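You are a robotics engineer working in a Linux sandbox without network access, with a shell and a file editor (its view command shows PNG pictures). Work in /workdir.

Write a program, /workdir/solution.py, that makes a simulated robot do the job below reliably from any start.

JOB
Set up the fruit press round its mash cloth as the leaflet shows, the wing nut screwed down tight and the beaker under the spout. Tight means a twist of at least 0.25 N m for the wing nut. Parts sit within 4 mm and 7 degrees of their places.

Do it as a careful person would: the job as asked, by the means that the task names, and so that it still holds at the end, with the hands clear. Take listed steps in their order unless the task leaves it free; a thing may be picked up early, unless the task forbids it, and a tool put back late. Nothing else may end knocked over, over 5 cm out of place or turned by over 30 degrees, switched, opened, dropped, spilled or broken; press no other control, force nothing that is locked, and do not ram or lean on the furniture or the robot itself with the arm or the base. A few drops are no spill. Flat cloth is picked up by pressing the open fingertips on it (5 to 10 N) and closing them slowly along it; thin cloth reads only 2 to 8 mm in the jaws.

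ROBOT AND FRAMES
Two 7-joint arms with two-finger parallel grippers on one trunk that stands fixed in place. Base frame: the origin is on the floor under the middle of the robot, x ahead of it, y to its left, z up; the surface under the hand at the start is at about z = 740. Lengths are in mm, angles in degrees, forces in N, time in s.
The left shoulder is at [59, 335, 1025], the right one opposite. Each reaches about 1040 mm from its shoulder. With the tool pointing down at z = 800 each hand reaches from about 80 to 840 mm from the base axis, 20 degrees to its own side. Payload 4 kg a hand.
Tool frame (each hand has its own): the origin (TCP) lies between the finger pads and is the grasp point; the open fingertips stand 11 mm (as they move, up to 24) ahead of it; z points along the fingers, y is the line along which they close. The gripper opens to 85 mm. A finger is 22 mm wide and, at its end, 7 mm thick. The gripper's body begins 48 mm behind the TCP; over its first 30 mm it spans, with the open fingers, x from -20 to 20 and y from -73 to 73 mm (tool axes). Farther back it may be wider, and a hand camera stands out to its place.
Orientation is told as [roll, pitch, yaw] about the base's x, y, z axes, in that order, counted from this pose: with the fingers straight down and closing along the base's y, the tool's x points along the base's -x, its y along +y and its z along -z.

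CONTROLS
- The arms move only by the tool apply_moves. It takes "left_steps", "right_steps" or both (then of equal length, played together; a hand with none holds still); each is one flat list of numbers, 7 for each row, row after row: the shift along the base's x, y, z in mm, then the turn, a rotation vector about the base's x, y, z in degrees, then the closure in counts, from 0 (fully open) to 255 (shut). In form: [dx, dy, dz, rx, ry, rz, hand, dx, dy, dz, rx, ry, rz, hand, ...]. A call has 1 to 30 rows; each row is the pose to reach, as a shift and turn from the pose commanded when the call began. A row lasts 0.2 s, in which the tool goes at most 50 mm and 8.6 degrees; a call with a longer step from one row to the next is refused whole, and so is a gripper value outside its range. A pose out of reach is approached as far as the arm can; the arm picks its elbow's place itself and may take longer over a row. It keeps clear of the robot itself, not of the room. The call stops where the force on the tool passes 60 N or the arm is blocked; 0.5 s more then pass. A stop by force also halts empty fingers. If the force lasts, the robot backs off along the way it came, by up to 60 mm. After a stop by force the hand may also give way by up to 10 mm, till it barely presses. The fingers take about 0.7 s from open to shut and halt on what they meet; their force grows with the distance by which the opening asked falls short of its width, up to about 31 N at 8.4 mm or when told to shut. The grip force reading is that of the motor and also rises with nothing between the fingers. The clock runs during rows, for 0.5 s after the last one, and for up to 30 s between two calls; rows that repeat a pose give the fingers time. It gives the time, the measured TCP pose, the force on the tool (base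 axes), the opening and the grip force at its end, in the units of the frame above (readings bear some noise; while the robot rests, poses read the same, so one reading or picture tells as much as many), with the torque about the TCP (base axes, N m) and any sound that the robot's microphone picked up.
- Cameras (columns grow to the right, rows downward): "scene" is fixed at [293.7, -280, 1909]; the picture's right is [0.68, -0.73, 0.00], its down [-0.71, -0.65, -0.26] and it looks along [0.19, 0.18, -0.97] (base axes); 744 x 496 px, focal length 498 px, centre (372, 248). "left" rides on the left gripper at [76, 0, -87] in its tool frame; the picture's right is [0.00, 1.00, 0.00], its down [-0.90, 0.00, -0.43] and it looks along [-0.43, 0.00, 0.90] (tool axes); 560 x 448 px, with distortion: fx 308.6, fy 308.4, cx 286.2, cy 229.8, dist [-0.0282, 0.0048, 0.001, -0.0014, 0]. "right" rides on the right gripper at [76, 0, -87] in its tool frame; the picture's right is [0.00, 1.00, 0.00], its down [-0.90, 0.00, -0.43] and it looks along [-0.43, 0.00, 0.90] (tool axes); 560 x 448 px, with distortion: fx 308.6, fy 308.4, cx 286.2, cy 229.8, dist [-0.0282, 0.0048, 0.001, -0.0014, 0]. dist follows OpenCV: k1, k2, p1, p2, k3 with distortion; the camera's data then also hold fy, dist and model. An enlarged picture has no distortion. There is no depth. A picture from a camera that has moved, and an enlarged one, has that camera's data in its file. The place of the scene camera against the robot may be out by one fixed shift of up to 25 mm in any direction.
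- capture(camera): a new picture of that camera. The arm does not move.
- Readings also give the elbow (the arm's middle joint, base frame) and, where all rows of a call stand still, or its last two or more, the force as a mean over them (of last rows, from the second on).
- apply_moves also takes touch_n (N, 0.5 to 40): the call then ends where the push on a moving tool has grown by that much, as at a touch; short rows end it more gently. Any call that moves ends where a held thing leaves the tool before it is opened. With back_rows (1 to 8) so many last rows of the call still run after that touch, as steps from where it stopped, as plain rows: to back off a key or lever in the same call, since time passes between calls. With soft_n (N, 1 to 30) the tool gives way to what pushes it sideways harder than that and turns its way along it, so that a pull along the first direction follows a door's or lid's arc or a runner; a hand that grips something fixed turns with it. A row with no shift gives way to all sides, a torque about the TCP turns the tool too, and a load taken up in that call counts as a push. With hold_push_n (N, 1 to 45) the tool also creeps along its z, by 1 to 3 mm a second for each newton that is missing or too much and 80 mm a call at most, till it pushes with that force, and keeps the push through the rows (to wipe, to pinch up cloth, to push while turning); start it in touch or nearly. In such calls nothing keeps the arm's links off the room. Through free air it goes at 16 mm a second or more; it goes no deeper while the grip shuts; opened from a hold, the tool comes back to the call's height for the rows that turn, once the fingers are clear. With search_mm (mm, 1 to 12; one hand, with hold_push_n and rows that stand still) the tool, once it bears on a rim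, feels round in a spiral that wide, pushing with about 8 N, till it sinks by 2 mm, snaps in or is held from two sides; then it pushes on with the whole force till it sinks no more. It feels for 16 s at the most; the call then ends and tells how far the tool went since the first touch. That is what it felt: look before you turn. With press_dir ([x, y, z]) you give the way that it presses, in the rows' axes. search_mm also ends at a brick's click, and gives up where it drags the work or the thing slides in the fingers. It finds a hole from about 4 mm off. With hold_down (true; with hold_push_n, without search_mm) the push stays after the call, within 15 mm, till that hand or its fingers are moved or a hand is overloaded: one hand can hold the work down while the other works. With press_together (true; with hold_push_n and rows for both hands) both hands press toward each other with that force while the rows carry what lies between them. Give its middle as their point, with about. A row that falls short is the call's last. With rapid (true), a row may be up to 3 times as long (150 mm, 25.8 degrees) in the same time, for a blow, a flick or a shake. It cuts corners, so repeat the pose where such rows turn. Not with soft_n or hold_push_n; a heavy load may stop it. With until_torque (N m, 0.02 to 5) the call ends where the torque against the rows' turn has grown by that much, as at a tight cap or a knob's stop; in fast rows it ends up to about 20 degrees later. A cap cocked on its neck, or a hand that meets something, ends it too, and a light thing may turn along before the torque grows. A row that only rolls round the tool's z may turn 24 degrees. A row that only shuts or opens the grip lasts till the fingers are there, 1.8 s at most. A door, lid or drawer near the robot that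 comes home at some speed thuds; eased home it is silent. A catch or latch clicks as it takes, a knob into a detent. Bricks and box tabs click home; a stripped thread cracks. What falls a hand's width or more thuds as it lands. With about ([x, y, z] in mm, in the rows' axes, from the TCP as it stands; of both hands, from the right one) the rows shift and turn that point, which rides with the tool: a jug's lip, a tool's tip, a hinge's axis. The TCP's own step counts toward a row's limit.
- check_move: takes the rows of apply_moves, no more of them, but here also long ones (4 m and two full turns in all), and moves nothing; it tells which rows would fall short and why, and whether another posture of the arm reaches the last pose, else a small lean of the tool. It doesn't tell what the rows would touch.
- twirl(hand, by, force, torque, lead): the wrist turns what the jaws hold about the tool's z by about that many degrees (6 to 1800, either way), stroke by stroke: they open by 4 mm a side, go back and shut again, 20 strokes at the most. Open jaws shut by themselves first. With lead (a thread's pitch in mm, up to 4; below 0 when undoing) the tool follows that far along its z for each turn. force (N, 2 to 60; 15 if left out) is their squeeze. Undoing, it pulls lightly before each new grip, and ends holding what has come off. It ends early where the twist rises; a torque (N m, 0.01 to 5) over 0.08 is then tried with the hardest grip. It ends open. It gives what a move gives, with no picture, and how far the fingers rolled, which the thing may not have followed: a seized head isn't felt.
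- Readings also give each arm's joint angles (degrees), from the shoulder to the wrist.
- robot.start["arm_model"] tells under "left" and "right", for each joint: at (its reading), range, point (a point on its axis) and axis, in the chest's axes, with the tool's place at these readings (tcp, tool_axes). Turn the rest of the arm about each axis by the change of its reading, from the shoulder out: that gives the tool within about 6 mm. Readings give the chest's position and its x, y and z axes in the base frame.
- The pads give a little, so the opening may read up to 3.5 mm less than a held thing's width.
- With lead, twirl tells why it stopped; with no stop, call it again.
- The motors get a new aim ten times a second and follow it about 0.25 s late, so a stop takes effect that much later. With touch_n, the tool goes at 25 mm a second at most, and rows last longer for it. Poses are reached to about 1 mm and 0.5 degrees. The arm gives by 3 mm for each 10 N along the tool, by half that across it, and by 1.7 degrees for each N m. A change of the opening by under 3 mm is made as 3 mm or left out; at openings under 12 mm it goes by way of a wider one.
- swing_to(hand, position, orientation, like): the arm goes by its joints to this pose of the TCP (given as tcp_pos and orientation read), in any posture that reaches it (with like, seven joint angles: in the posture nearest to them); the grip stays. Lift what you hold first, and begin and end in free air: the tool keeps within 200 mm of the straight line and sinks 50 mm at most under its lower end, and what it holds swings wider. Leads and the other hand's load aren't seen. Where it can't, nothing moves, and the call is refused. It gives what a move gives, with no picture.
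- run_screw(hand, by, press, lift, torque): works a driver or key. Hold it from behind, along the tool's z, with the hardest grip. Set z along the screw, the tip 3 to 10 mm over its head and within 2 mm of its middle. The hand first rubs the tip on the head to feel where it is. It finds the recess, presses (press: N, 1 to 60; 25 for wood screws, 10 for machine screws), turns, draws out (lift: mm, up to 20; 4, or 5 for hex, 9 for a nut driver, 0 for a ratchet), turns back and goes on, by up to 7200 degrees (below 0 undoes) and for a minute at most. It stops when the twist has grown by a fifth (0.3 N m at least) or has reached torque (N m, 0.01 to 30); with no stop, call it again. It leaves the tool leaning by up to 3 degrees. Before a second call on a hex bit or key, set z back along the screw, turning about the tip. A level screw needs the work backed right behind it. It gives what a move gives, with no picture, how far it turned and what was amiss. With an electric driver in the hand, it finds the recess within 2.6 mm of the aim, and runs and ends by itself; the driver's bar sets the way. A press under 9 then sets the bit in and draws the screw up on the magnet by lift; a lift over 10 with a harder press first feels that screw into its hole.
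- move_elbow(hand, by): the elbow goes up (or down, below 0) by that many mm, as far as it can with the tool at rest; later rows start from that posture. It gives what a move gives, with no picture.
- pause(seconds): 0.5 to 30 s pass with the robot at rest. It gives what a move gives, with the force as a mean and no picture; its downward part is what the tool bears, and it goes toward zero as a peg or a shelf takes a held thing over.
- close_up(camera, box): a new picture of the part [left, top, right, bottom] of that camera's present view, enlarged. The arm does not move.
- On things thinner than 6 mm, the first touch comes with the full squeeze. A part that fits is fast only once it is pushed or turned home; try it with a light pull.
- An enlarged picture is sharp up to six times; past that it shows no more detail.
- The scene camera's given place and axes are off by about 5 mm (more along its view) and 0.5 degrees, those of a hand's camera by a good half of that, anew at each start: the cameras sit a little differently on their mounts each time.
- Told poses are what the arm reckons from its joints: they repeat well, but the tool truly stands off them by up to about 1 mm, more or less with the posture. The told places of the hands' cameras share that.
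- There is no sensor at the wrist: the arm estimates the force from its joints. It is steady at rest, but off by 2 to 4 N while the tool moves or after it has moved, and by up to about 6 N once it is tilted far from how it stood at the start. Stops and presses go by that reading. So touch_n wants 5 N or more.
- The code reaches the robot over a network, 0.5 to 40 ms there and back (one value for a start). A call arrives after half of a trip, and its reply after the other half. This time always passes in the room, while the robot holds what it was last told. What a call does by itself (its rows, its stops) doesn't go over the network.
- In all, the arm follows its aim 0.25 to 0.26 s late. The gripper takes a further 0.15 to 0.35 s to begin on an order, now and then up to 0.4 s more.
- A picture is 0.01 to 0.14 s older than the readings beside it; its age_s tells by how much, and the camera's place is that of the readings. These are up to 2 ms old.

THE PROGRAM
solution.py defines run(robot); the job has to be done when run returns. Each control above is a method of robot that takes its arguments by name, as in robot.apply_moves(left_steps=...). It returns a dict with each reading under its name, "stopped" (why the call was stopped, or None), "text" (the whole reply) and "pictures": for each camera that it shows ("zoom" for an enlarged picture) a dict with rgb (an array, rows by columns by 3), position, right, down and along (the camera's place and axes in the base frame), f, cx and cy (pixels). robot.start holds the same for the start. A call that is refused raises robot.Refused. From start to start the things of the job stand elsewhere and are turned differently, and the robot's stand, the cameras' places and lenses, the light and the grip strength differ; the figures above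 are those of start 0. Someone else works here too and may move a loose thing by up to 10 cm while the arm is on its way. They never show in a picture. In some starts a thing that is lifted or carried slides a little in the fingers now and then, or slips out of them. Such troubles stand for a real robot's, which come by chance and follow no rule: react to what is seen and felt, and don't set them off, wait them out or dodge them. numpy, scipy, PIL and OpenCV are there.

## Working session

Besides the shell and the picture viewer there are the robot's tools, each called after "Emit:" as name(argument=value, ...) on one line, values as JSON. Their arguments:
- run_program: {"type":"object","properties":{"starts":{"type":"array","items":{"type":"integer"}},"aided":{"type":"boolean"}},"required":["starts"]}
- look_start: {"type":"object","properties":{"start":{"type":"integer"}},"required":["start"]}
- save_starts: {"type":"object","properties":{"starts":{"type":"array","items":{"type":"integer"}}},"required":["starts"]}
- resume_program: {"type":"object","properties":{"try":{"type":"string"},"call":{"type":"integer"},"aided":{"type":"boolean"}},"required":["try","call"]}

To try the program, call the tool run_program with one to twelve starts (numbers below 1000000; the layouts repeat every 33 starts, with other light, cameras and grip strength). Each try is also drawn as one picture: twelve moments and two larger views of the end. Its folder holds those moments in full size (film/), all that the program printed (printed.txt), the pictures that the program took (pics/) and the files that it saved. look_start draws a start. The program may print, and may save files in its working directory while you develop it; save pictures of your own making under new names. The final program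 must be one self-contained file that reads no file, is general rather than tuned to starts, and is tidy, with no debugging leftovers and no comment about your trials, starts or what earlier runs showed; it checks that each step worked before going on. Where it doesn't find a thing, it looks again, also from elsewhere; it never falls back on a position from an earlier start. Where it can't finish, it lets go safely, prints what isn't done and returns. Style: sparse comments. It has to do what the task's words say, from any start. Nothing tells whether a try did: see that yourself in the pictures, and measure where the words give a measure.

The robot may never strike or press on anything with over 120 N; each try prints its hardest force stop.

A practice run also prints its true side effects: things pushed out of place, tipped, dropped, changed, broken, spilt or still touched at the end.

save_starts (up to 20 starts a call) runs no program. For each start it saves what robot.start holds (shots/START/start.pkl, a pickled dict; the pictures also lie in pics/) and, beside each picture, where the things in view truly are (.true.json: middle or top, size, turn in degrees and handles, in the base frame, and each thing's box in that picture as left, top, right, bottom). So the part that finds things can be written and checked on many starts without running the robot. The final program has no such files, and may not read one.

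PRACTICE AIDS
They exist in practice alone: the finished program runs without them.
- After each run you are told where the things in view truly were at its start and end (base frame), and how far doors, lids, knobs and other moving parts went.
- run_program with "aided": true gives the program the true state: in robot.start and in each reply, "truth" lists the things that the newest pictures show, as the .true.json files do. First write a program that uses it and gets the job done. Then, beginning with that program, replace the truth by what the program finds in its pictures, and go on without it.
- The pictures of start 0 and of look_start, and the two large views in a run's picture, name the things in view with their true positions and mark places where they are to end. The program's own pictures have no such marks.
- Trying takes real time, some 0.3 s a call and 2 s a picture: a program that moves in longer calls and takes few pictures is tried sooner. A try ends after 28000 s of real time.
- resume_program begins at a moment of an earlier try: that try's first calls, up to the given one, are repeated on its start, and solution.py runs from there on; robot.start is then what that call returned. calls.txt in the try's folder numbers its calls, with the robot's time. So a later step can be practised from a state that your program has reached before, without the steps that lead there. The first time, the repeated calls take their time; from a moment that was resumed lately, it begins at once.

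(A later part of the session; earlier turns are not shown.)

```bash
cd /workdir && cat src/40_plan.py src/45_places.py
```

```text
# ---------------------------------------------------------------- grips

class Grip:
    """A way to pinch a part: the tool's pose in the part's frame."""

    def __init__(self, pose, width, cost):
        self.pose, self.width, self.cost = pose, width, cost


def pinches(frame, width, face, anchors, cost=0.0, widest=None, by_corner=False):
    """Grips that close along the frame's y on a face (x0, x1, z0, z1), leaning every way about that line.

    With widest, the pads cover no more than that of the face's top edge, evenly about its middle.
    With by_corner, a corner of the pads reaches to the anchor, as it must for a part that lies flat.
    """
    x0, x1, z0, z1 = face
    spots = np.stack(np.meshgrid(np.linspace(x0, x1, 25), [0.0], np.linspace(z0, z1, 11)), -1).reshape(-1, 3)
    pad = np.mgrid[-11:11.1:0.5, 0:1, -37:0.1:0.5].reshape(3, -1).T
    area = (x1 - x0) * (z1 - z0)
    leans, bites = (range(24, 91, 6), [0]) if by_corner else (range(-176, 180, 8), (-1, 2, 5, 8))
    for (x, z), lean, bite in itertools.product(anchors, leans, bites):
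        tip = shift(x, 0, z) @ turn(y=lean) @ turn(y=180) @ shift(-11 * by_corner, 0, bite)
        if widest:
            covered = apply(tip, pad)
            covered = covered[covered[:, 2] < z1, 0]
            if not len(covered) or np.ptp(covered) > widest or abs(lean) > 70:
                continue
            tip = shift(-(covered.min() + covered.max()) / 2) @ tip
        local = apply(inverse(tip), spots)
        held = ((np.abs(local[:, 0]) < 11) & (local[:, 2] < 0) & (local[:, 2] > -37)).mean() * area / min(area, 280)
        for flip in (0, 180) if held > (0.18 if by_corner else 0.35) else ():
            yield Grip(frame @ tip @ turn(z=flip) @ shift(z=-fingertip(width)), width,
                       cost + 3 * max(1 - held, 0) ** 2 + abs(x) / 90)


@functools.lru_cache(maxsize=None)
def grips_of(kind, toppled):
    """The usual grips, and with toppled also those that turn a part over."""
    across, along = turn(z=90), (0, 12, -12, 22, -22, 29, -29)

    def stave(k):
        return turn(z=25.2 * k) @ shift(59.9) @ across

    usual = {
        BASKET: [(stave(k), 7, (-10, 10, 70, 92), [(0, 83), (0, 91)], 0.25 * k * k, 29) for k in range(-2, 3)],
        BOARD: [(shift(NOTCH) @ across, 14, (-40, 40, 12, 25), [(x, 19) for x in along])],
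        BLOCK: [(np.eye(4), 14, (-40, 40, 1.5, 18.5), [(x, 11) for x in along]),
                (across, 80, (-7, 7, 0, 20), [(0, 10)], 2.5)],
        PLATE: [(np.eye(4), 30, (-1, 1, 9, 20), [(0, 13)])],
        NUT: [(turn(z=yaw), 27.2, (-1, 1, 2, 18), [(0, 9)], abs(yaw) / 35) for yaw in (0, 25, -25)],
        STAPLE: [(across, 30, (-3, 3, 3, 16), [(0, 9)]), (np.eye(4), 6, (-15, 15, 4, 16), [(0, 10)], 0.8)],
        BEAKER: [(np.eye(4), 50, (-1, 1, 26, 49), [(0, 33), (6, 33), (-6, 33)]),
                 (shift(y=22.4), 7, (-8, 8, 36, 52), [(0, 42)], 2.0, 29)]}
    turning = {
        BASKET: [(stave(3 * k), 7, (-10, 10, 28, 68), [(4 * k, 48)]) for k in (1, -1)],
        BLOCK: [(across, 80, (-7, 7, 0, 20), [(-5, z) for z in (9, 13, 17, 21)], 0, None, True)],
        NUT: [(shift(z=9) @ ON_EDGE, 18, (-8, 8, -13, 13), [(0, 0)]),
              (across, 79, (-4, 4, 24.5, 27), [(0, 25.7)]),
              (across, 79, (-4, 4, 24.5, 27), [(-0.5, 25.7), (-2, 25.7), (-2, 33)], 0, None, True)],
        STAPLE: [(end @ across, 30, (-3, 3, 0, 16), [(-1.5, z) for z in (7, 9, 11, 13, 19)], 0, None, True)
                 for end in (np.eye(4), shift(z=16) @ turn(x=180))]
        + [(shift(z=-3) @ ON_EDGE, 38, (-12, 12, -2, 2), [(0, 0.5)], 1.0)],
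        BEAKER: [(across, 50, (-1, 1, 8, 44), [(0, 26)])]}
    families = usual[kind] + (turning.get(kind, []) if toppled else [])
    return [grip for family in families for grip in pinches(*family)]


# ---------------------------------------------------------------- clearance and routes

ROOMY = 20.0


def clearance(side, poses, balls, things):
    """For each tool pose, how far the balls it carries and the forearm stay from the things and the table."""
    poses = np.asarray(poses)
    points = balls[:, :3] @ poses[:, :3, :3].transpose(0, 2, 1) + poses[:, None, :3, 3]
    wrist = poses[:, :3, 3] - HAND_LENGTH * poses[:, :3, 2]
    forearm = np.linspace(wrist, posture(side, poses)[4], 7, axis=1)
    points, radii = np.concatenate([points, forearm], 1), np.r_[balls[:, 3], np.full(7, 52.0)]
    x, y, z = np.moveaxis(points, 2, 0).astype(np.float32)
    gaps = np.minimum((z - radii).min(1) - TABLE, ROOMY)
    reach = (radii + ROOMY).astype(np.float32)
    for thing in things:
        corners = apply(thing.pose, thing.shape.corners).astype(np.float32)
        low, high = corners.min(0), corners.max(0)
        which, ball = np.nonzero((z < high[2] + reach) & (x > low[0] - reach) & (x < high[0] + reach)
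                                 & (y > low[1] - reach) & (y < high[1] + reach))
        if len(which):
            distances = thing.shape.distance(apply(inverse(thing.pose), points[which, ball]))
            np.minimum.at(gaps, which, distances - radii[ball] - (10 if thing.kind is LEAFLET else 0))
    return gaps


def hand_balls(gap, load=None, in_hand=None):
    balls = gripper_balls(round(min(gap, OPEN)))
    if load is None:
        return balls
    points = apply(in_hand, load.points[::max(1, len(load.points) // 250)])
    return np.r_[balls, np.c_[points, np.zeros(len(points))]]


def within_reach(side, course):
    """This course, drawn in toward the shoulder until the arm reaches it."""
    course = course.copy()
    inward = unit(SHOULDER[:2] * [1, side] - course[:2])
    while posture(side, from_course(side, course))[0][0] > 705 and course[0] > 300:
        course[:2] += 8 * inward
    return course


def plan_route(side, start, goal, balls, things, rng):
    """Courses from start to goal that keep in reach, clear of the things and well above the table."""
    ends = from_course(side, [start, goal])
    end_gaps, end_strain = clearance(side, ends, balls, things), strain(side, ends, True).max()

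    def lowest(poses):
        return (poses[:, 2, :3] @ balls[:, :3].T - balls[:, 3]).min(1) + poses[:, 2, 3]

    def length(a, b):
        return np.abs((b - a) * [1, 1, 1, 1.5, 2, 2]).max(-1)

    @functools.lru_cache(maxsize=None)
    def passable(i, j):
        poses = from_course(side, np.linspace(stops[i], stops[j], int(length(stops[i], stops[j]) / 12) + 2))
        if strain(side, poses, True).max() > max(1, end_strain + 0.02):
            return False
        away = poses[:, None, :3, 3] - ends[:, :3, 3]
        floor = (lowest(ends) - 12 + 0.8 * np.linalg.norm(away[..., :2], axis=2)).min(1)
        if (lowest(poses) < np.minimum(floor, TABLE + 100)).any():
            return False
        need = np.minimum((end_gaps - 1.5 + 0.06 * np.linalg.norm(away, axis=2)).min(1), 18)
        return all((clearance(side, poses[k::4], balls, things) >= need[k::4]).all() for k in range(min(4, len(poses))))

    def above(course, z):
        return within_reach(side, np.r_[course[:2], max(course[2], z), course[3:]])

    def somewhere():
        share = rng.choice([0, 1, rng.uniform()])
        course = start + share * (goal - start) + rng.normal(0, [1, 1, 0, 0.2, 0.08, 0.08]) * rng.uniform(0, 150)
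        course[3] = np.clip(course[3], min(start[3], goal[3], 70), max(start[3], goal[3], 290))
        course[4:] *= rng.choice([1, rng.uniform()])
        return above(course, rng.uniform(850, 1180))

    stops = [start, goal] + [above(course, z) for z in range(860, 1150, 35) for course in (start, goal)]
    for extra in (0, 40, 160):
        stops += [somewhere() for _ in range(extra)]
        costs = length(np.array(stops)[:, None], np.array(stops)) + 60
        blocked = [k for k in range(2, len(stops)) if not passable(k, k)]
        costs[blocked] = costs[:, blocked] = np.inf
        for _ in range(600):
            before = dijkstra(costs, indices=1, return_predecessors=True)[1]
            if before[0] < 0:
                break
            route = [0]
            while route[-1] != 1:
                route.append(int(before[route[-1]]))
            barred = next((leg for leg in zip(route, route[1:]) if not passable(*sorted(leg))), None)
            if barred is None:
                route = np.array(stops)[route]
                return route[np.r_[True, length(route[:-1], route[1:]) > 0.01]]
            costs[barred] = costs[barred[::-1]] = np.inf
    return None


# ---------------------------------------------------------------- choosing how to take a part and put it down

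LIFT = 45.0


class Spot:
    """Where a part is to be put: poses that will do, the way in as shifts in the base frame, and what bears it."""

    def __init__(self, poses, way_in, entry=((0, 0, 0),), place=None, support=None):
        self.on_support = inverse(support.pose) @ poses if support else np.asarray(poses)
        self.way_in = np.asarray(way_in, float)
        self.entry = np.r_[self.way_in[-1:], entry]
        self.place, self.support = place, support
        self.slack = 3.0 if support else 6.0

    @property
    def poses(self):
        return self.support.pose @ self.on_support if self.support else self.on_support

    def at_height(self, z):
        """The shift on the last stretch of the way in, at this height above the seat."""
        return np.array([*(np.interp(z, self.entry[::-1, 2], self.entry[::-1, k]) for k in (0, 1)), z])


def awkwardness(side, poses, shifts):
    """A cost for tool poses, also when shifted so; infinite where the arm should not try."""
    worst = np.max([strain(side, shift(*s) @ poses) for s in [(0, 0, 0), *shifts]], axis=0)
    lean = np.degrees(np.arccos(np.clip(-poses[..., 2, 2], -1, 1)))
    sight = poses[..., 2, :3] @ unit(LENS)
    cost = 1.8 * worst ** 2 + 1.5 * ramp(worst, 0.9, 1) + (lean / 55) ** 2 + 2 * ramp(-sight, -0.8, -0.3)
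    return np.where((worst < 1) & (lean < 70) & (side * poses[..., 1, 3] > -400), cost, np.inf)


def tightness(gap):
    return np.where(gap > 1.2, 1.2 * (1 - np.minimum(gap, 6) / 6) ** 2, np.inf)


def pick_opening(side, tool, width, things):
    """The opening with which to come down round a part, and a cost for how tight that is."""
    path = [raised(tool, dz) for dz in (0, 12, 25, LIFT)]
    options = [(tightness(clearance(side, path, hand_balls(width + 2 * slack), things).min()) + extra,
                min(width + 2 * slack, OPEN)) for slack, extra in ((9, 0), (4.5, 0.4))]
    return min(options)


def ways_out(tool):
    return [unit(UP - tool[:3, 2]), -tool[:3, 2], UP, unit(UP - 3 * tool[:3, 2] * [1, 1, 0])]


def way_out(side, tool, gap, things):
    """The shift that takes the open hand away from a part, and the least clearance on the way."""
    options = []
    for way in ways_out(tool):
        path = np.array([shift(*(d * way)) @ tool for d in (3, 7, 11, 15, 20, 25, 31, 42, 58)])
        if strain(side, path, True).max() < 1:
            gaps = clearance(side, path, hand_balls(gap), things)
            options.append((min(gaps.min(), 2.5) + 0.1 * np.minimum(gaps, 5).sum(), gaps.min(), 58 * way))
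    return max(options, key=lambda option: option[0])[1:] if options else (-1.0, 58 * UP)


def put_cost(side, kind, grip, pose, spot, things):
    tool = pose @ grip.pose
    corners = np.r_[spot.way_in, [[0, 0, 0]]]
    path = [shift(*s) @ tool for a, b in zip(corners, corners[1:]) for s in np.linspace(a, b, 3)]
    gap = clearance(side, path, hand_balls(grip.width), things).min()
    if gap > 1.2:
        gap = min(gap, 2.5 + way_out(side, tool, grip.width + 2 * spot.slack, things + [Thing(kind, pose)])[0],
                  clearance(side, [tool], hand_balls(grip.width + 2 * spot.slack), things)[0] + 1)
    return tightness(gap)


def best_goal(side, kind, grip, spot, things, bound=np.inf):
    """The cost of putting a part down with this grip, and the index of the best of the spot's poses."""
    return cheapest(awkwardness(side, spot.poses @ grip.pose, spot.way_in), bound,
                    lambda js: clearance(side, spot.poses[js] @ grip.pose,
                                         hand_balls(grip.width + 2 * spot.slack), things) + 1,
                    lambda j: put_cost(side, kind, grip, spot.poses[j], spot, things))


class Move:
    """A part, lying in the pose source, taken to a spot by one arm with one grip."""

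    def __init__(self, cost, thing, side, grip, source, spot):
        self.cost, self.thing, self.side, self.grip, self.source, self.spot = cost, thing, side, grip, source, spot


def choose_move(thing, spot, things, sides, bound=np.inf):
    """The best way to bring a thing to a spot in one go, or None; sides maps each arm's side to an extra cost."""
    grips = grips_of(thing.kind, thing.toppled or Thing(thing.kind, spot.poses[0]).toppled)
    poses = np.array([grip.pose for grip in grips])
    sources = thing.pose @ np.array(likenesses(thing.kind))
    others = [other for other in things if other is not thing]
    usable = np.flatnonzero(((spot.poses[:, None] @ poses)[..., 2, 2] < -0.3).any(0))
    queue = []
    for side, extra in sides.items():
        take = awkwardness(side, sources[:, None] @ poses[usable], [LIFT * UP])
        put = awkwardness(side, spot.poses[:, None] @ poses[usable], spot.way_in).min(0)
        for k in np.flatnonzero(np.isfinite(take.min(0) + put)):
            grip = grips[usable[k]]
            cost = extra + grip.cost + sum(1.5 for old in thing.bad_grips if np.abs(difference(old, grip.pose)).max() < 10)
            queue.append((cost + take[:, k].min() + put[k], cost, side, grip, take[:, k]))
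    best = None
    for least, cost, side, grip, take in sorted(queue, key=lambda entry: entry[0]):
        if least >= bound:
            break
        put, j = best_goal(side, thing.kind, grip, spot, others, bound - cost - take.min())
        if j is None:
            continue
        take, i = cheapest(take, bound - cost - put,
                           lambda js: clearance(side, sources[js] @ grip.pose, hand_balls(grip.width + 9), others),
                           lambda i: pick_opening(side, sources[i] @ grip.pose, grip.width, things)[0])
        if cost + put + take < bound:
            best = Move(cost + put + take, thing, side, grip, sources[i], spot)
            bound = best.cost - 0.1
    return best


def choose_way(thing, spots, things, sides, bound=np.inf):
    """The best move to any of these spots; the first is preferred."""
    best = None
    for spot in spots:
        best = choose_move(thing, spot, things, sides, min(bound, best.cost - 0.6 if best else np.inf)) or best
    return best


def cheapest(costs, bound, quick_gaps, full_cost):
    """The least sum under the bound of a known cost and one that is slow to find, and its index."""
    best = np.inf, None
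    hopeful = np.flatnonzero(costs < bound)
    if len(hopeful):
        for least, index in sorted(zip(costs[hopeful] + tightness(quick_gaps(hopeful)), hopeful)):
            if least >= min(bound, best[0] - 0.1):
                break
            best = min(best, (costs[index] + full_cost(index), index), key=lambda entry: entry[0])
    return best


def free_places(thing, things, count):
    """Places on the table, well apart, with room for this thing; the handiest first."""
    grid = np.mgrid[430:700:15, -540:541:15].reshape(2, -1).T
    taken = np.concatenate([apply(other.pose, other.shape.points[::3])[:, :2] for other in things if other is not thing])
    room = cKDTree(taken).query(grid)[0] - np.linalg.norm((thing.shape.corners - thing.shape.middle)[:, :2], axis=1).max()
    costs = np.linalg.norm(grid - [480, 0], axis=1) / 300 + 2 * (1 - ramp(room, 0, 50))
    places = []
    for k in np.argsort(costs):
        if room[k] > 8 and len(places) < count and all(np.linalg.norm(grid[k] - place) > 90 for place in places):
            places.append(grid[k])
    return places


def table_spots(thing, things, orientation, count):
    """Spots at which a part can wait turned like this: one for each of a few free places and each heading."""
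    poses = thing.shape.resting(orientation) @ np.array(likenesses(thing.kind))
    return [Spot(shift(*place, TABLE) @ turn(z=yaw) @ poses, [(0, 0, 40), (0, 0, 14)])
            for place in free_places(thing, things, count)
            for yaw in range(0, thing.kind.period if tilt(orientation) < 5 else 360, 30)]


def joined(spots):
    """A list with one spot that has the poses of all these, whose ways in are the same."""
    return [Spot(np.concatenate([spot.poses for spot in spots]), first.way_in, support=first.support)
            for first in spots[:1]]


def choose_detour(thing, stops, spots, things, sides, bound=np.inf):
    """The first of two moves that bring a thing to one of the spots by way of one of the stops, or None."""
    best, others = None, [other for other in things if other is not thing]
    for stop in stops:
        waiting = Thing(thing.kind, stop.poses[0])
        second = choose_way(waiting, spots, others + [waiting], dict.fromkeys(sides, 0), bound - 0.3)
        first = second and choose_move(thing, stop, things, sides, bound - second.cost)
        if first:
            best, bound = first, first.cost + second.cost - 0.2
    return best


# ---------------------------------------------------------------- the leaflet's places, in the base's frame

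class Place:
    """A part's pose in the press, its possible ways there through the air, and its way on while it slides in."""

    def __init__(self, name, kind, pose, ways_in, entry=((0, 0, 0),)):
        self.name, self.kind, self.pose = name, kind, pose
        self.ways_in, self.entry = np.array(ways_in, float), np.array(entry, float)

    def spots(self, press):
        turns = [turn(z=yaw) for yaw in range(0, 360, 15)] if self.kind is NUT else likenesses(self.kind)
        poses, axes = press.pose @ self.pose @ np.array(turns), press.pose[:3, :3].T
        return [Spot(poses, way_in @ axes, self.entry @ axes, self, press) for way_in in self.ways_in]


def pair(name, kind, pose, ways_in, entry=((0, 0, 0),)):
    """Two places opposite each other."""
    return [Place(name, kind, T @ pose, apply(T, ways_in), apply(T, entry)) for T in (turn(z=0), turn(z=180))]


LAYER = CLOTH_TOP + BATTEN_TOP - 6
NUT_SEAT = LAYER + 54
STEPS = [
    pair("basket half", BASKET, shift(z=TRAY_FLOOR), [[(out + 4, 0, 50), (out, 0, 22), (2.5, 0, 19)] for out in (30, 12)],
         [(2.5, 0, 9), (0.5, 0, 4), (0.3, 0, 0)]),
    pair("staple", STAPLE, shift(0, LUG_HOLE[1], TRAY_FLOOR + LUG_TOP), [[(0, out, 55), (0, 0, 27)] for out in (8, 0)]),
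    pair("half board", BOARD, shift(z=CLOTH_TOP), [[(out + 3, 0, 47), (out, 0, 30), (0.3, 0, 27)] for out in (25, 12)],
         [(0.3, 0, 20), (1.2, 0, 16), (1.2, 0, 7), (0.5, 0, 2)]),
    pair("lower block", BLOCK, shift(0, NOTCH, LAYER), [[(0, out, 35), (0, 0, 11)] for out in (16, 4)]),
    pair("upper block", BLOCK, shift(NOTCH, 0, LAYER + 14) @ turn(z=90), [[(out, 0, 35), (0, 0, 11)] for out in (16, 4)]),
    [Place("pressure plate", PLATE, shift(z=LAYER + 34), [[(0, 0, 62), (0, 0, 47)]])],
    [Place("wing nut", NUT, shift(z=SPINDLE_TOP - 12.5), [[(0, 0, 33), (0, 0, 18)]])],
    [Place("beaker", BEAKER, shift(*BEAKER_SPOT),
           [[(x, y, 32), (x, y, 6), (0, 0, 5)] for x, y in ((0, -19), (36, -4), (-36, -4))])]]


def misfit(place, pose):
    """How far, in mm and degrees, a part with this pose in the base's frame is from its place."""
    middle = shift(*place.kind.shape.middle)
    steps = np.array([difference(place.pose @ same @ middle, pose @ middle) for same in likenesses(place.kind)])
    if place.kind in (PLATE, NUT, BEAKER):
        steps = np.array([[*steps[0, :3], tilt(pose), 0, 0]])
    if place.kind is NUT:
        steps[:, 2] -= steps[:, 2].clip(NUT_SEAT - place.pose[2, 3], 0)
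    return min(np.linalg.norm(steps.reshape(-1, 2, 3), axis=2), key=sum)
```

```bash
cd /workdir && cat src/50_rig.py src/60_scene.py
```

```text
# ---------------------------------------------------------------- the robot's controls

TURNS_COUNT = np.array([1, 1, 1, 3, 3, 3])  # a degree weighs as much as 3 mm


class Setback(Exception):
    """Something did not go as meant; the step is begun afresh."""


class Misfit(Setback):
    """A part has been tried in its place in vain."""


class Arm:
    """One arm with its gripper and camera."""

    def __init__(self, rig, name):
        self.rig, self.name, self.side = rig, name, SIDES[name]
        self.camera = Camera()
        self.closure = 0
        self.aim = self.pose
        self.load = self.hold = self.grip = self.view = None
        self.parked = False

    def reading(self, what):
        return self.rig.readings[f"{self.name}_{what}"]

    @property
    def pose(self):
        pose = shift(*self.reading("tcp_pos"))
        pose[:3, :3] = Rotation.from_euler("xyz", self.reading("orientation"), degrees=True).as_matrix() @ DOWNWARD
        return pose

    @property
    def gap(self):
        return self.reading("finger_gap")

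    @property
    def holding(self):
        return self.load is not None and self.gap > self.grip.width - 3.5

    force = property(lambda self: np.array(self.reading("force")))  # dev

    @property
    def course(self):
        return to_course(self.side, self.pose, self.reading("joint angles")[6])

    def rows(self, poses):
        rows, last = [], np.zeros(3)
        for pose in poses:
            step = difference(self.aim, pose)
            other = step[3:] - 360 * unit(step[3:])
            last = min(step[3:], other, key=lambda r: np.linalg.norm(r - last))
            rows += [*step[:3], *last, self.closure]
        return {f"{self.name}_steps": [round(float(v), 3) for v in rows]}

    def play(self, poses, **options):
        """Runs through the poses, one a row; tells why it ended early, or None."""
        for first in range(0, len(poses), 30):
            chunk = poses[first:first + 30]
            reply = self.rig.call("apply_moves", **self.rows(chunk), **options)
            trouble = reply["stopped"] or ("out of reach" if "out of reach" in reply["text"] else None)
            self.aim = self.halted_on([self.aim] + list(chunk), trouble) if trouble else chunk[-1]
            if trouble and "left the tool" in trouble and self.load is None:
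                return self.play(self.still_ahead(poses[first:]), **options)
            if trouble:
                return trouble
        return None

    def still_ahead(self, poses):
        return poses[int(np.argmin([np.linalg.norm(difference(self.aim, pose) * TURNS_COUNT) for pose in poses])):]

    def feel(self, poses, force):
        """Like play, but ends at a touch; as the force reading may jump in free air, a touch has to come twice."""
        last = np.full(3, np.inf)
        while True:
            trouble = self.play(poses, touch_n=force)
            if not trouble or "as much as was asked" not in trouble or np.linalg.norm(self.pose[:3, 3] - last) < 3:
                return trouble
            last, poses = self.pose[:3, 3], self.still_ahead(poses)

    def take_bearing(self):
        """In free air the tool is on average where it was sent, so the readings correct the reckoned aim."""
        lag = difference(self.aim, self.pose)
        self.aim = moved(self.aim, lag * (0.3 if (np.abs(lag) < [1.6, 1.6, 1.6, 1, 1, 1]).all() else 0.8))

    @property
    def wound_up(self):
        _, lift, twist = self.reading("joint angles")[:3]
        return abs(twist) > 105 or abs(twist) > 50 and lift < 3

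    def lift_elbow(self):
        """The routes are planned for an elbow that is up."""
        sag = posture(self.side, self.pose)[4][2] - self.reading("elbow")[2]
        if sag > 25 and not self.wound_up:
            self.rig.call("move_elbow", hand=self.name, by=float(sag))
            note("elbow", round(sag), self.reading("joint angles"), difference(self.aim, self.pose), self.rig.readings["clock"])  # dev

    def ease_joints(self):
        """Frees an arm that has run into the ends of its joints."""
        last_joint = self.reading("joint angles")[6]
        if abs(last_joint) > 168:
            self.glide(self.aim @ turn(z=-25 * self.side * np.sign(last_joint)), 10)
        self.rig.call("move_elbow", hand=self.name, by=150.0)

    def unwind(self):
        """Swings into the plain posture for the present pose."""
        _, roll, bend, spin, _ = posture(self.side, self.pose)
        like = [-self.side * bearing(self.side, self.pose[:3, 3]), 25, 0, 85, roll, bend, spin]
        self.rig.call("swing_to", hand=self.name, position=self.reading("tcp_pos"),
                      orientation=self.reading("orientation"), like=[float(angle) for angle in like])
        note("unwind", self.reading("joint angles"), difference(self.aim, self.pose), self.rig.readings["clock"])  # dev
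        self.aim = self.pose

    def halted_on(self, poses, trouble):
        """After a stop the commanded pose lies on the line of the row in which it came."""
        row = re.search(r"row (\d+)", trouble)
        if row and 0 < int(row[1]) < len(poses):
            weights = TURNS_COUNT ** 2
            for k in range(int(row[1]), 0, -1):
                line = difference(poses[k - 1], poses[k])
                if line @ line > 0.01:
                    share = (difference(poses[k - 1], self.pose) * weights) @ line / ((line * weights) @ line)
                    aim = moved(poses[k - 1], share * line)
                    return aim if np.abs(difference(aim, self.pose)).max() < 3 else self.pose
        return self.pose

    def paced(self, courses, speed):
        """Rows through these courses that start and end gently."""
        poses = []
        for a, b in zip(courses, courses[1:]):
            fine = from_course(self.side, np.linspace(a, b, 9))
            steps = np.array([difference(p, q) for p, q in zip(fine, fine[1:])])
            count = 8 * max(np.linalg.norm(steps[:, :3], axis=1).max() / speed,
                            np.linalg.norm(steps[:, 3:], axis=1).max() / min(8.0, speed / 3))
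            pace = np.minimum(np.arange(1, np.ceil(count) + 3), np.arange(np.ceil(count) + 2, 0, -1)).clip(0, 3)
            while pace.sum() < 3 * count:
                pace = np.insert(pace, len(pace) // 2, min(3, pace.max() + 1))
            share = np.cumsum(pace) / pace.sum()
            poses += list(from_course(self.side, a + share[:, None] * (b - a)))
        return poses

    def glide(self, goal, speed, touch=None):
        """A short straight move; speed in mm a row."""
        step = difference(self.aim, goal)
        count = int(np.ceil(max(np.linalg.norm(step[:3]) / speed, np.linalg.norm(step[3:]) / 6, 1)))
        poses = [moved(self.aim, step * (i + 1) / count) for i in range(count)] + [goal]
        return self.feel(poses, touch) if touch else self.play(poses)

    def ask_gap(self, gap):
        """The opening that goes with the next rows."""
        self.closure = int(np.clip(round((OPEN - gap) / 0.334), 0, 255))

    def set_gap(self, gap):
        self.ask_gap(gap)
        return self.play([self.aim] * 2)

    def look(self, at=None, radius=0.0):
        """A picture of the hand's camera; enlarged round a ball if one is given."""
        if at is None:
            picture = self.rig.robot.capture(camera=self.name)["pictures"][self.name]
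        else:
            whole = self.view
            size = np.clip(2 * radius * whole.scale(at), 120, whole.height) * np.array([1.25, 1])
            corner = np.clip(whole.project(at) - size / 2, 0, [whole.width, whole.height] - size)
            box = [int(v) for v in np.r_[corner, corner + size]]
            picture = self.rig.robot.close_up(camera=self.name, box=box)["pictures"]["zoom"]
        view = View(picture, self.camera, at is not None)
        self.camera.tool_offsets.append(inverse(view.told) @ self.pose)
        view.tool = view.told @ self.camera.tool
        view.screens.append((gripper_shape(round(self.gap)), view.tool, 1.5))
        if at is None:
            self.view = view
        return view


class Rig:
    def __init__(self, robot):
        self.robot = robot
        self.readings = robot.start
        self.arms = [Arm(self, name) for name in SIDES]

    def call(self, control, **arguments):
        try:
            self.readings = getattr(self.robot, control)(**arguments)
        except self.robot.Refused as refusal:
            raise Setback(f"{control} was refused: {refusal}") from refusal
        return self.readings


# ---------------------------------------------------------------- getting about and knowing where things are

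STEADY = np.array([2.0, 2.0, 0.3, 0.06, 0.06, 0.5])
SEATED = np.array([2.0, 2.0, 2.0, 3.0, 3.0, 3.0])
LEVEL = np.array([2.0, 2.0, 0.2, 0.2, 0.2, 3.0])


class Workplace:
    """The two arms and what is known of the things on the table."""

    def __init__(self, robot):
        self.rig = Rig(robot)
        self.arms = {arm.side: arm for arm in self.rig.arms}
        self.things = [Thing(UNSEEN, shift(z=TABLE))]
        self.rng = np.random.default_rng(0)
        self.focus = None

    def of_kind(self, kind):
        return [thing for thing in self.things if thing.kind is kind]

    @property
    def base(self):
        return self.of_kind(BASE)[0]

    @property
    def assembly(self):
        return [thing for thing in self.things if thing.kind is BASE or thing.place]

    @property
    def solid_things(self):
        return [thing for thing in self.things if thing.kind is not UNSEEN]

    def on_press(self, thing):
        x, y, _ = apply(inverse(self.base.pose) @ thing.pose, thing.shape.middle)
        return abs(x) < 115 and -165 < y < 110

    def slots(self):
        return [holder.pose @ shift(x, 0, 30.3) for holder in self.of_kind(HOLDER) for x in (-32, 32)]

    def free_slots(self):
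        return [slot for slot in self.slots()
                if not any(alike(STAPLE, slot, staple.pose) for staple in self.of_kind(STAPLE))]

    def stands(self, thing):
        """Spots at which a part can wait upright."""
        if thing.kind is not STAPLE:
            return table_spots(thing, self.things, np.eye(4), 5)
        return [Spot(raised(slot, 4) @ np.array(likenesses(STAPLE)), [(0, 0, 46), (0, 0, 23)], support=holder)
                for holder in self.of_kind(HOLDER) for slot in self.free_slots()]

    def beds(self, thing):
        """Spots at which a part can wait on its side."""
        return table_spots(thing, self.things, thing.kind.bed, 3)

    def park(self, arm):
        if not arm.parked:
            self.go(arm, tool_pose((400, 570 * arm.side, 1080), 140 * arm.side))
            arm.parked = True
        if arm.wound_up:
            arm.unwind()

    def travel(self, arm, pose):
        self.park(self.arms[-arm.side])
        if arm.wound_up:
            self.park(arm)
        self.go(arm, pose)

    def go(self, arm, pose):
        balls = hand_balls(arm.gap, arm.load and arm.load.shape, arm.hold)
        obstacles = [thing for thing in self.things if thing is not arm.load]
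        route = plan_route(arm.side, arm.course, to_course(arm.side, pose), balls, obstacles, self.rng)
        if route is None:
            raise Setback("no clear way for the arm")
        arm.parked = False
        trouble = arm.play(arm.paced(route, 32 if arm.load else 45) + [pose])
        note(f"    go {arm.name} {arm.reading('joint angles')} {self.rig.readings['clock']}")  # dev
        if trouble == "out of reach":
            arm.ease_joints()
        if trouble:
            raise Setback(f"the arm was stopped: {trouble}")
        arm.lift_elbow()
        arm.take_bearing()

    def viewpoints(self, arm, target, distance, spin=180.0, slant=0.0):
        """Poses from which the hand can look at the target, those nearest this spin and slant first."""
        angles = np.array(list(itertools.product(range(0, 360, 15), range(45, 140, 9))))
        poses = np.array([viewpoint(target, distance, *pair) for pair in angles])
        strains = strain(arm.side, poses)
        spins = 180 - arm.side * posture(arm.side, poses)[3]
        costs = np.abs(spins - spin) / 50 + np.abs(np.abs(angles[:, 1] - 90) - slant) / 15 + strains ** 2
        order = [k for k in np.argsort(costs) if strains[k] < 0.85 and arm.side * poses[k, 1, 3] > -330][:40]
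        if not order:
            return []
        balls = hand_balls(OPEN, arm.load and arm.load.shape, arm.hold)
        gaps = clearance(arm.side, poses[order], balls, [thing for thing in self.things if thing is not arm.load])
        return poses[order][gaps >= ROOMY - 1]

    def look_at(self, arm, target, distance, spin=180.0, slant=0.0):
        """A list with a view of the target, empty if the arm cannot get one."""
        for pose in self.viewpoints(arm, np.asarray(target, float), distance, spin, slant)[:3]:
            try:
                self.travel(arm, pose)
            except Setback:
                arm.aim = arm.pose
                continue
            view = arm.look()
            if arm.load:
                view.screens.append((arm.load.shape, view.tool @ arm.hold, 2.0))
            return [view]
        return []

    def table_views(self, variant=0):
        views = []
        for arm in self.arms.values():
            for x, y, spin in ((470, 440, 180), (750, 400, 130), (790, 110, 200), (470, 130, 250)):
                spin = 180 + arm.side * wrap(spin - 180 + 110 * variant, 280)
                views += self.look_at(arm, (x, arm.side * y, TABLE), 450, spin, 12 * (variant % 3))
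        for view in views:
            view.learn_cast()
        return views

    def base_views(self, arms):
        return [view for arm in arms for spin in (100, 0, -100)
                for view in self.look_at(arm, self.base.pose[:3, 3] + 110 * UP, 330, 180 + arm.side * spin, 25)]

    def missing(self, kind):
        return kind.count - len(self.of_kind(kind))

    def colours_of(self, views, thing):
        whole = [view for view in views if not view.enlarged]
        return colour_fit(whole, thing.kind, thing.pose, screens_of(self.solid_things, thing))

    def fill_slots(self, views):
        for staple in (Thing(STAPLE, slot) for slot in self.free_slots()):
            if self.missing(STAPLE) and self.colours_of(views, staple)[0] > 0.15:
                self.things.append(staple)

    def still_there(self, views, thing):
        if self.colours_of(views, thing)[1] < 0.5:
            return True
        least = thing.kind.least_score
        if thing.kind is STAPLE:
            return self.colours_of(views, thing)[0] > 0.7 * least
        fit = settle(views, thing, screens_of(self.things, thing))
        note(f"  still there? {thing.kind.name} e{fit:.2f} c{self.colours_of(views, thing)[0]:.2f}")  # dev
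        return fit > 0.68 or fit > 1.7 * least and fit * self.colours_of(views, thing)[0] > 0.7 * least

    def forget_moved(self, views):
        """Forgets the loose things that these views show to be gone."""
        for thing in list(self.things):
            if thing.kind in (STAPLE, *LOOSE) and not thing.place and not self.still_there(views, thing):
                note(f"gone: {thing.kind.name} {thing.pose[:3, 3]}")  # dev
                self.things.remove(thing)

    def seek(self, kind, views, near):
        """Looks closely at the likeliest places for a missing thing; tells whether it was found."""
        screens = screens_of(self.solid_things)
        for point in stray_points(views, kind, screens, near)[:3]:
            arm = max(self.rig.arms, key=lambda arm: arm.side * point[1] - 200 * arm.parked)
            close = []
            for spin in (80, 180, 280):
                for view in self.look_at(arm, point, 180 + 1.5 * kind.shape.radius, spin, 25):
                    close += [view, arm.look(point, 45)] if kind is STAPLE else [view]
            whole = [view for view in close if not view.enlarged]
            points = [other for other in stray_points(whole, kind, screens, point)
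                      if np.linalg.norm((other - point)[:2]) < 90]
            note(f"SEEK {kind.name} at {point} in {len(close)} views: {points[:2]}")  # dev
            likely = self.free_slots() if kind is STAPLE else []
            found = find_stray(close, kind, points[0], self.solid_things, likely) if points else []
            sketch(close, found, "seek")  # dev
            if found:
                self.things += found
                note(f"FOUND {kind.name} {found[0].middle} {heading(found[0].pose):.0f} t{tilt(found[0].pose):.0f}")  # dev
                return True
        return False

    def refresh(self, views, near):
        """Brings the map of the loose things up to date; tells whether all of them are in it."""
        self.forget_moved(views)
        return all([all(self.seek(kind, views, near) for _ in range(self.missing(kind))) for kind in (*LOOSE, STAPLE)])

    def fit_assembly(self, views, parts, motion, spread, reach):
        """How well these parts of the press fit the views after about this motion, and the motion found."""
        frame = motion @ self.base.pose @ shift(z=CLOTH_TOP)
        copies = [Thing(thing.kind, motion @ thing.pose) for thing in parts]
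        change, fit = refine(views, copies, spread, screens_of([t for t in self.things if t not in parts]), frame, reach)
        step = difference(frame, change @ frame)
        note(f"  assembly {step} e{fit:.2f}")  # dev
        return fit, moved(frame, step * [1, 1, 0, 0, 0, 1]) @ inverse(frame) @ motion

    def check_assembly(self, views, but=None):
        """Lets the map follow any shift of the press over the table that these views show."""
        parts = [thing for thing in self.assembly if thing is not but]
        fit, motion = self.fit_assembly(views, parts, np.eye(4), STEADY, 2.5)
        if fit < 0.55:
            poses = [shift(x, y) @ self.base.pose @ turn(z=yaw)
                     for x, y, yaw in itertools.product((-75, 0, 75), (-75, 0, 75), range(-18, 19, 6))]
            loads = screens_of([arm.load for arm in self.rig.arms if arm.load])
            far = sweep([view for view in views if not view.enlarged], BASE.shape, poses, np.eye(3)[:2], 36, 4.0, loads)
            far_fit, far_motion = self.fit_assembly(views, parts, far @ inverse(self.base.pose), ON_TABLE, 6)
            if far_fit > max(fit + 0.1, 0.5):
                note("PRESS MOVED", difference(self.base.pose, far_motion @ self.base.pose))  # dev
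                fit, motion = far_fit, far_motion
        if fit < 0.25:
            raise Setback("the press is not where it was")
        for thing in self.assembly:
            thing.pose = motion @ thing.pose

    def inspect(self, views, thing, place):
        """Fits a part that should be in this place to the views; tells whether it is there."""
        screens, meant, options = screens_of(self.things, thing), thing.pose, []
        for thing.pose, spread, doubt in ((meant, LEVEL, 0), (meant, SEATED, 0.1 / len(views) ** 2)):
            options.append((settle(views, thing, screens, spread, 2.5) - doubt, thing.pose))
        fit, thing.pose = max(options, key=lambda option: option[0])
        distance, angle = misfit(place, inverse(self.base.pose) @ thing.pose)
        sketch(views, self.assembly + [thing], "verify")  # dev
        note(f"VERIFY {place.name} {distance:.1f} mm {angle:.1f} deg e{options[0][0]:.2f}/{options[1][0]:.2f}")  # dev
        colours, shown = self.colours_of(views, thing)
        note(f"  colours {colours:.2f} {shown:.2f}")  # dev
        absent = thing.kind in (STAPLE, PLATE, BEAKER) and shown > 0.2 and colours < 0.2
        return fit > 0.4 and not absent and distance < 3.2 and angle < 5.5

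    def look_again(self, arm, near, views, everywhere):
        """Looks round the place where something went wrong and, if need be, over the whole table."""
        views += [view for spin in (110, 250) for view in self.look_at(arm, np.r_[near[:2], TABLE], 380, spin, 18)]
        complete = self.refresh(views, near) and not everywhere
        for variant in range(2):
            complete = complete or self.refresh(self.table_views(variant + everywhere), near)

    def find_rest(self, views):
        if self.missing(LEAFLET):
            self.things += find_leaflet(views, self.solid_things)
        for kind in LOOSE:
            self.things += find(views, kind, self.missing(kind), self.solid_things)
        self.fill_slots(views)

    def find_base(self):
        """Finds the base and roughly how the cameras sit; looks anew if the views disagree on its place."""
        unseen = list(self.things)
        for variant in range(3):
            self.things = list(unseen)
            for arm in self.rig.arms:
                arm.camera.mount = np.eye(4)
            views = self.table_views(variant)
            self.things += find(views, BASE, 1, [])
            if not self.missing(BASE):
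                views += self.base_views(self.rig.arms[::-1])
                calibrate(views, [self.base], 18)
                fits = [settle([view], Thing(BASE, self.base.pose), [], STEADY, 2.5) for view in views
                        if len(view.visible(BASE.shape, self.base.pose)) > 60]
                note("base fits", np.array(fits))  # dev
                if min(fits, default=0) > 0.45:
                    break
        if self.missing(BASE):
            raise Setback("the press base is not in sight")
        return views

    def survey(self):
        """Finds everything and learns how the hand cameras sit."""
        views = self.find_base()
        self.find_rest(views)
        calibrate(views, [thing for thing in self.solid_things if thing.kind not in (LEAFLET, STAPLE)])
        for variant in range(3):
            if any(self.missing(kind) for kind in (LEAFLET, STAPLE, *LOOSE)):
                self.find_rest(self.table_views(variant) if variant else views)
        self.things = self.solid_things
        for arm in self.arms.values():  # dev
            note(arm.name, difference(np.eye(4), arm.camera.mount))  # dev
        for thing in self.things:  # dev
            note(thing.kind.name, thing.pose[:3, 3].round(1), round(heading(thing.pose), 1), round(tilt(thing.pose), 2))  # dev
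```

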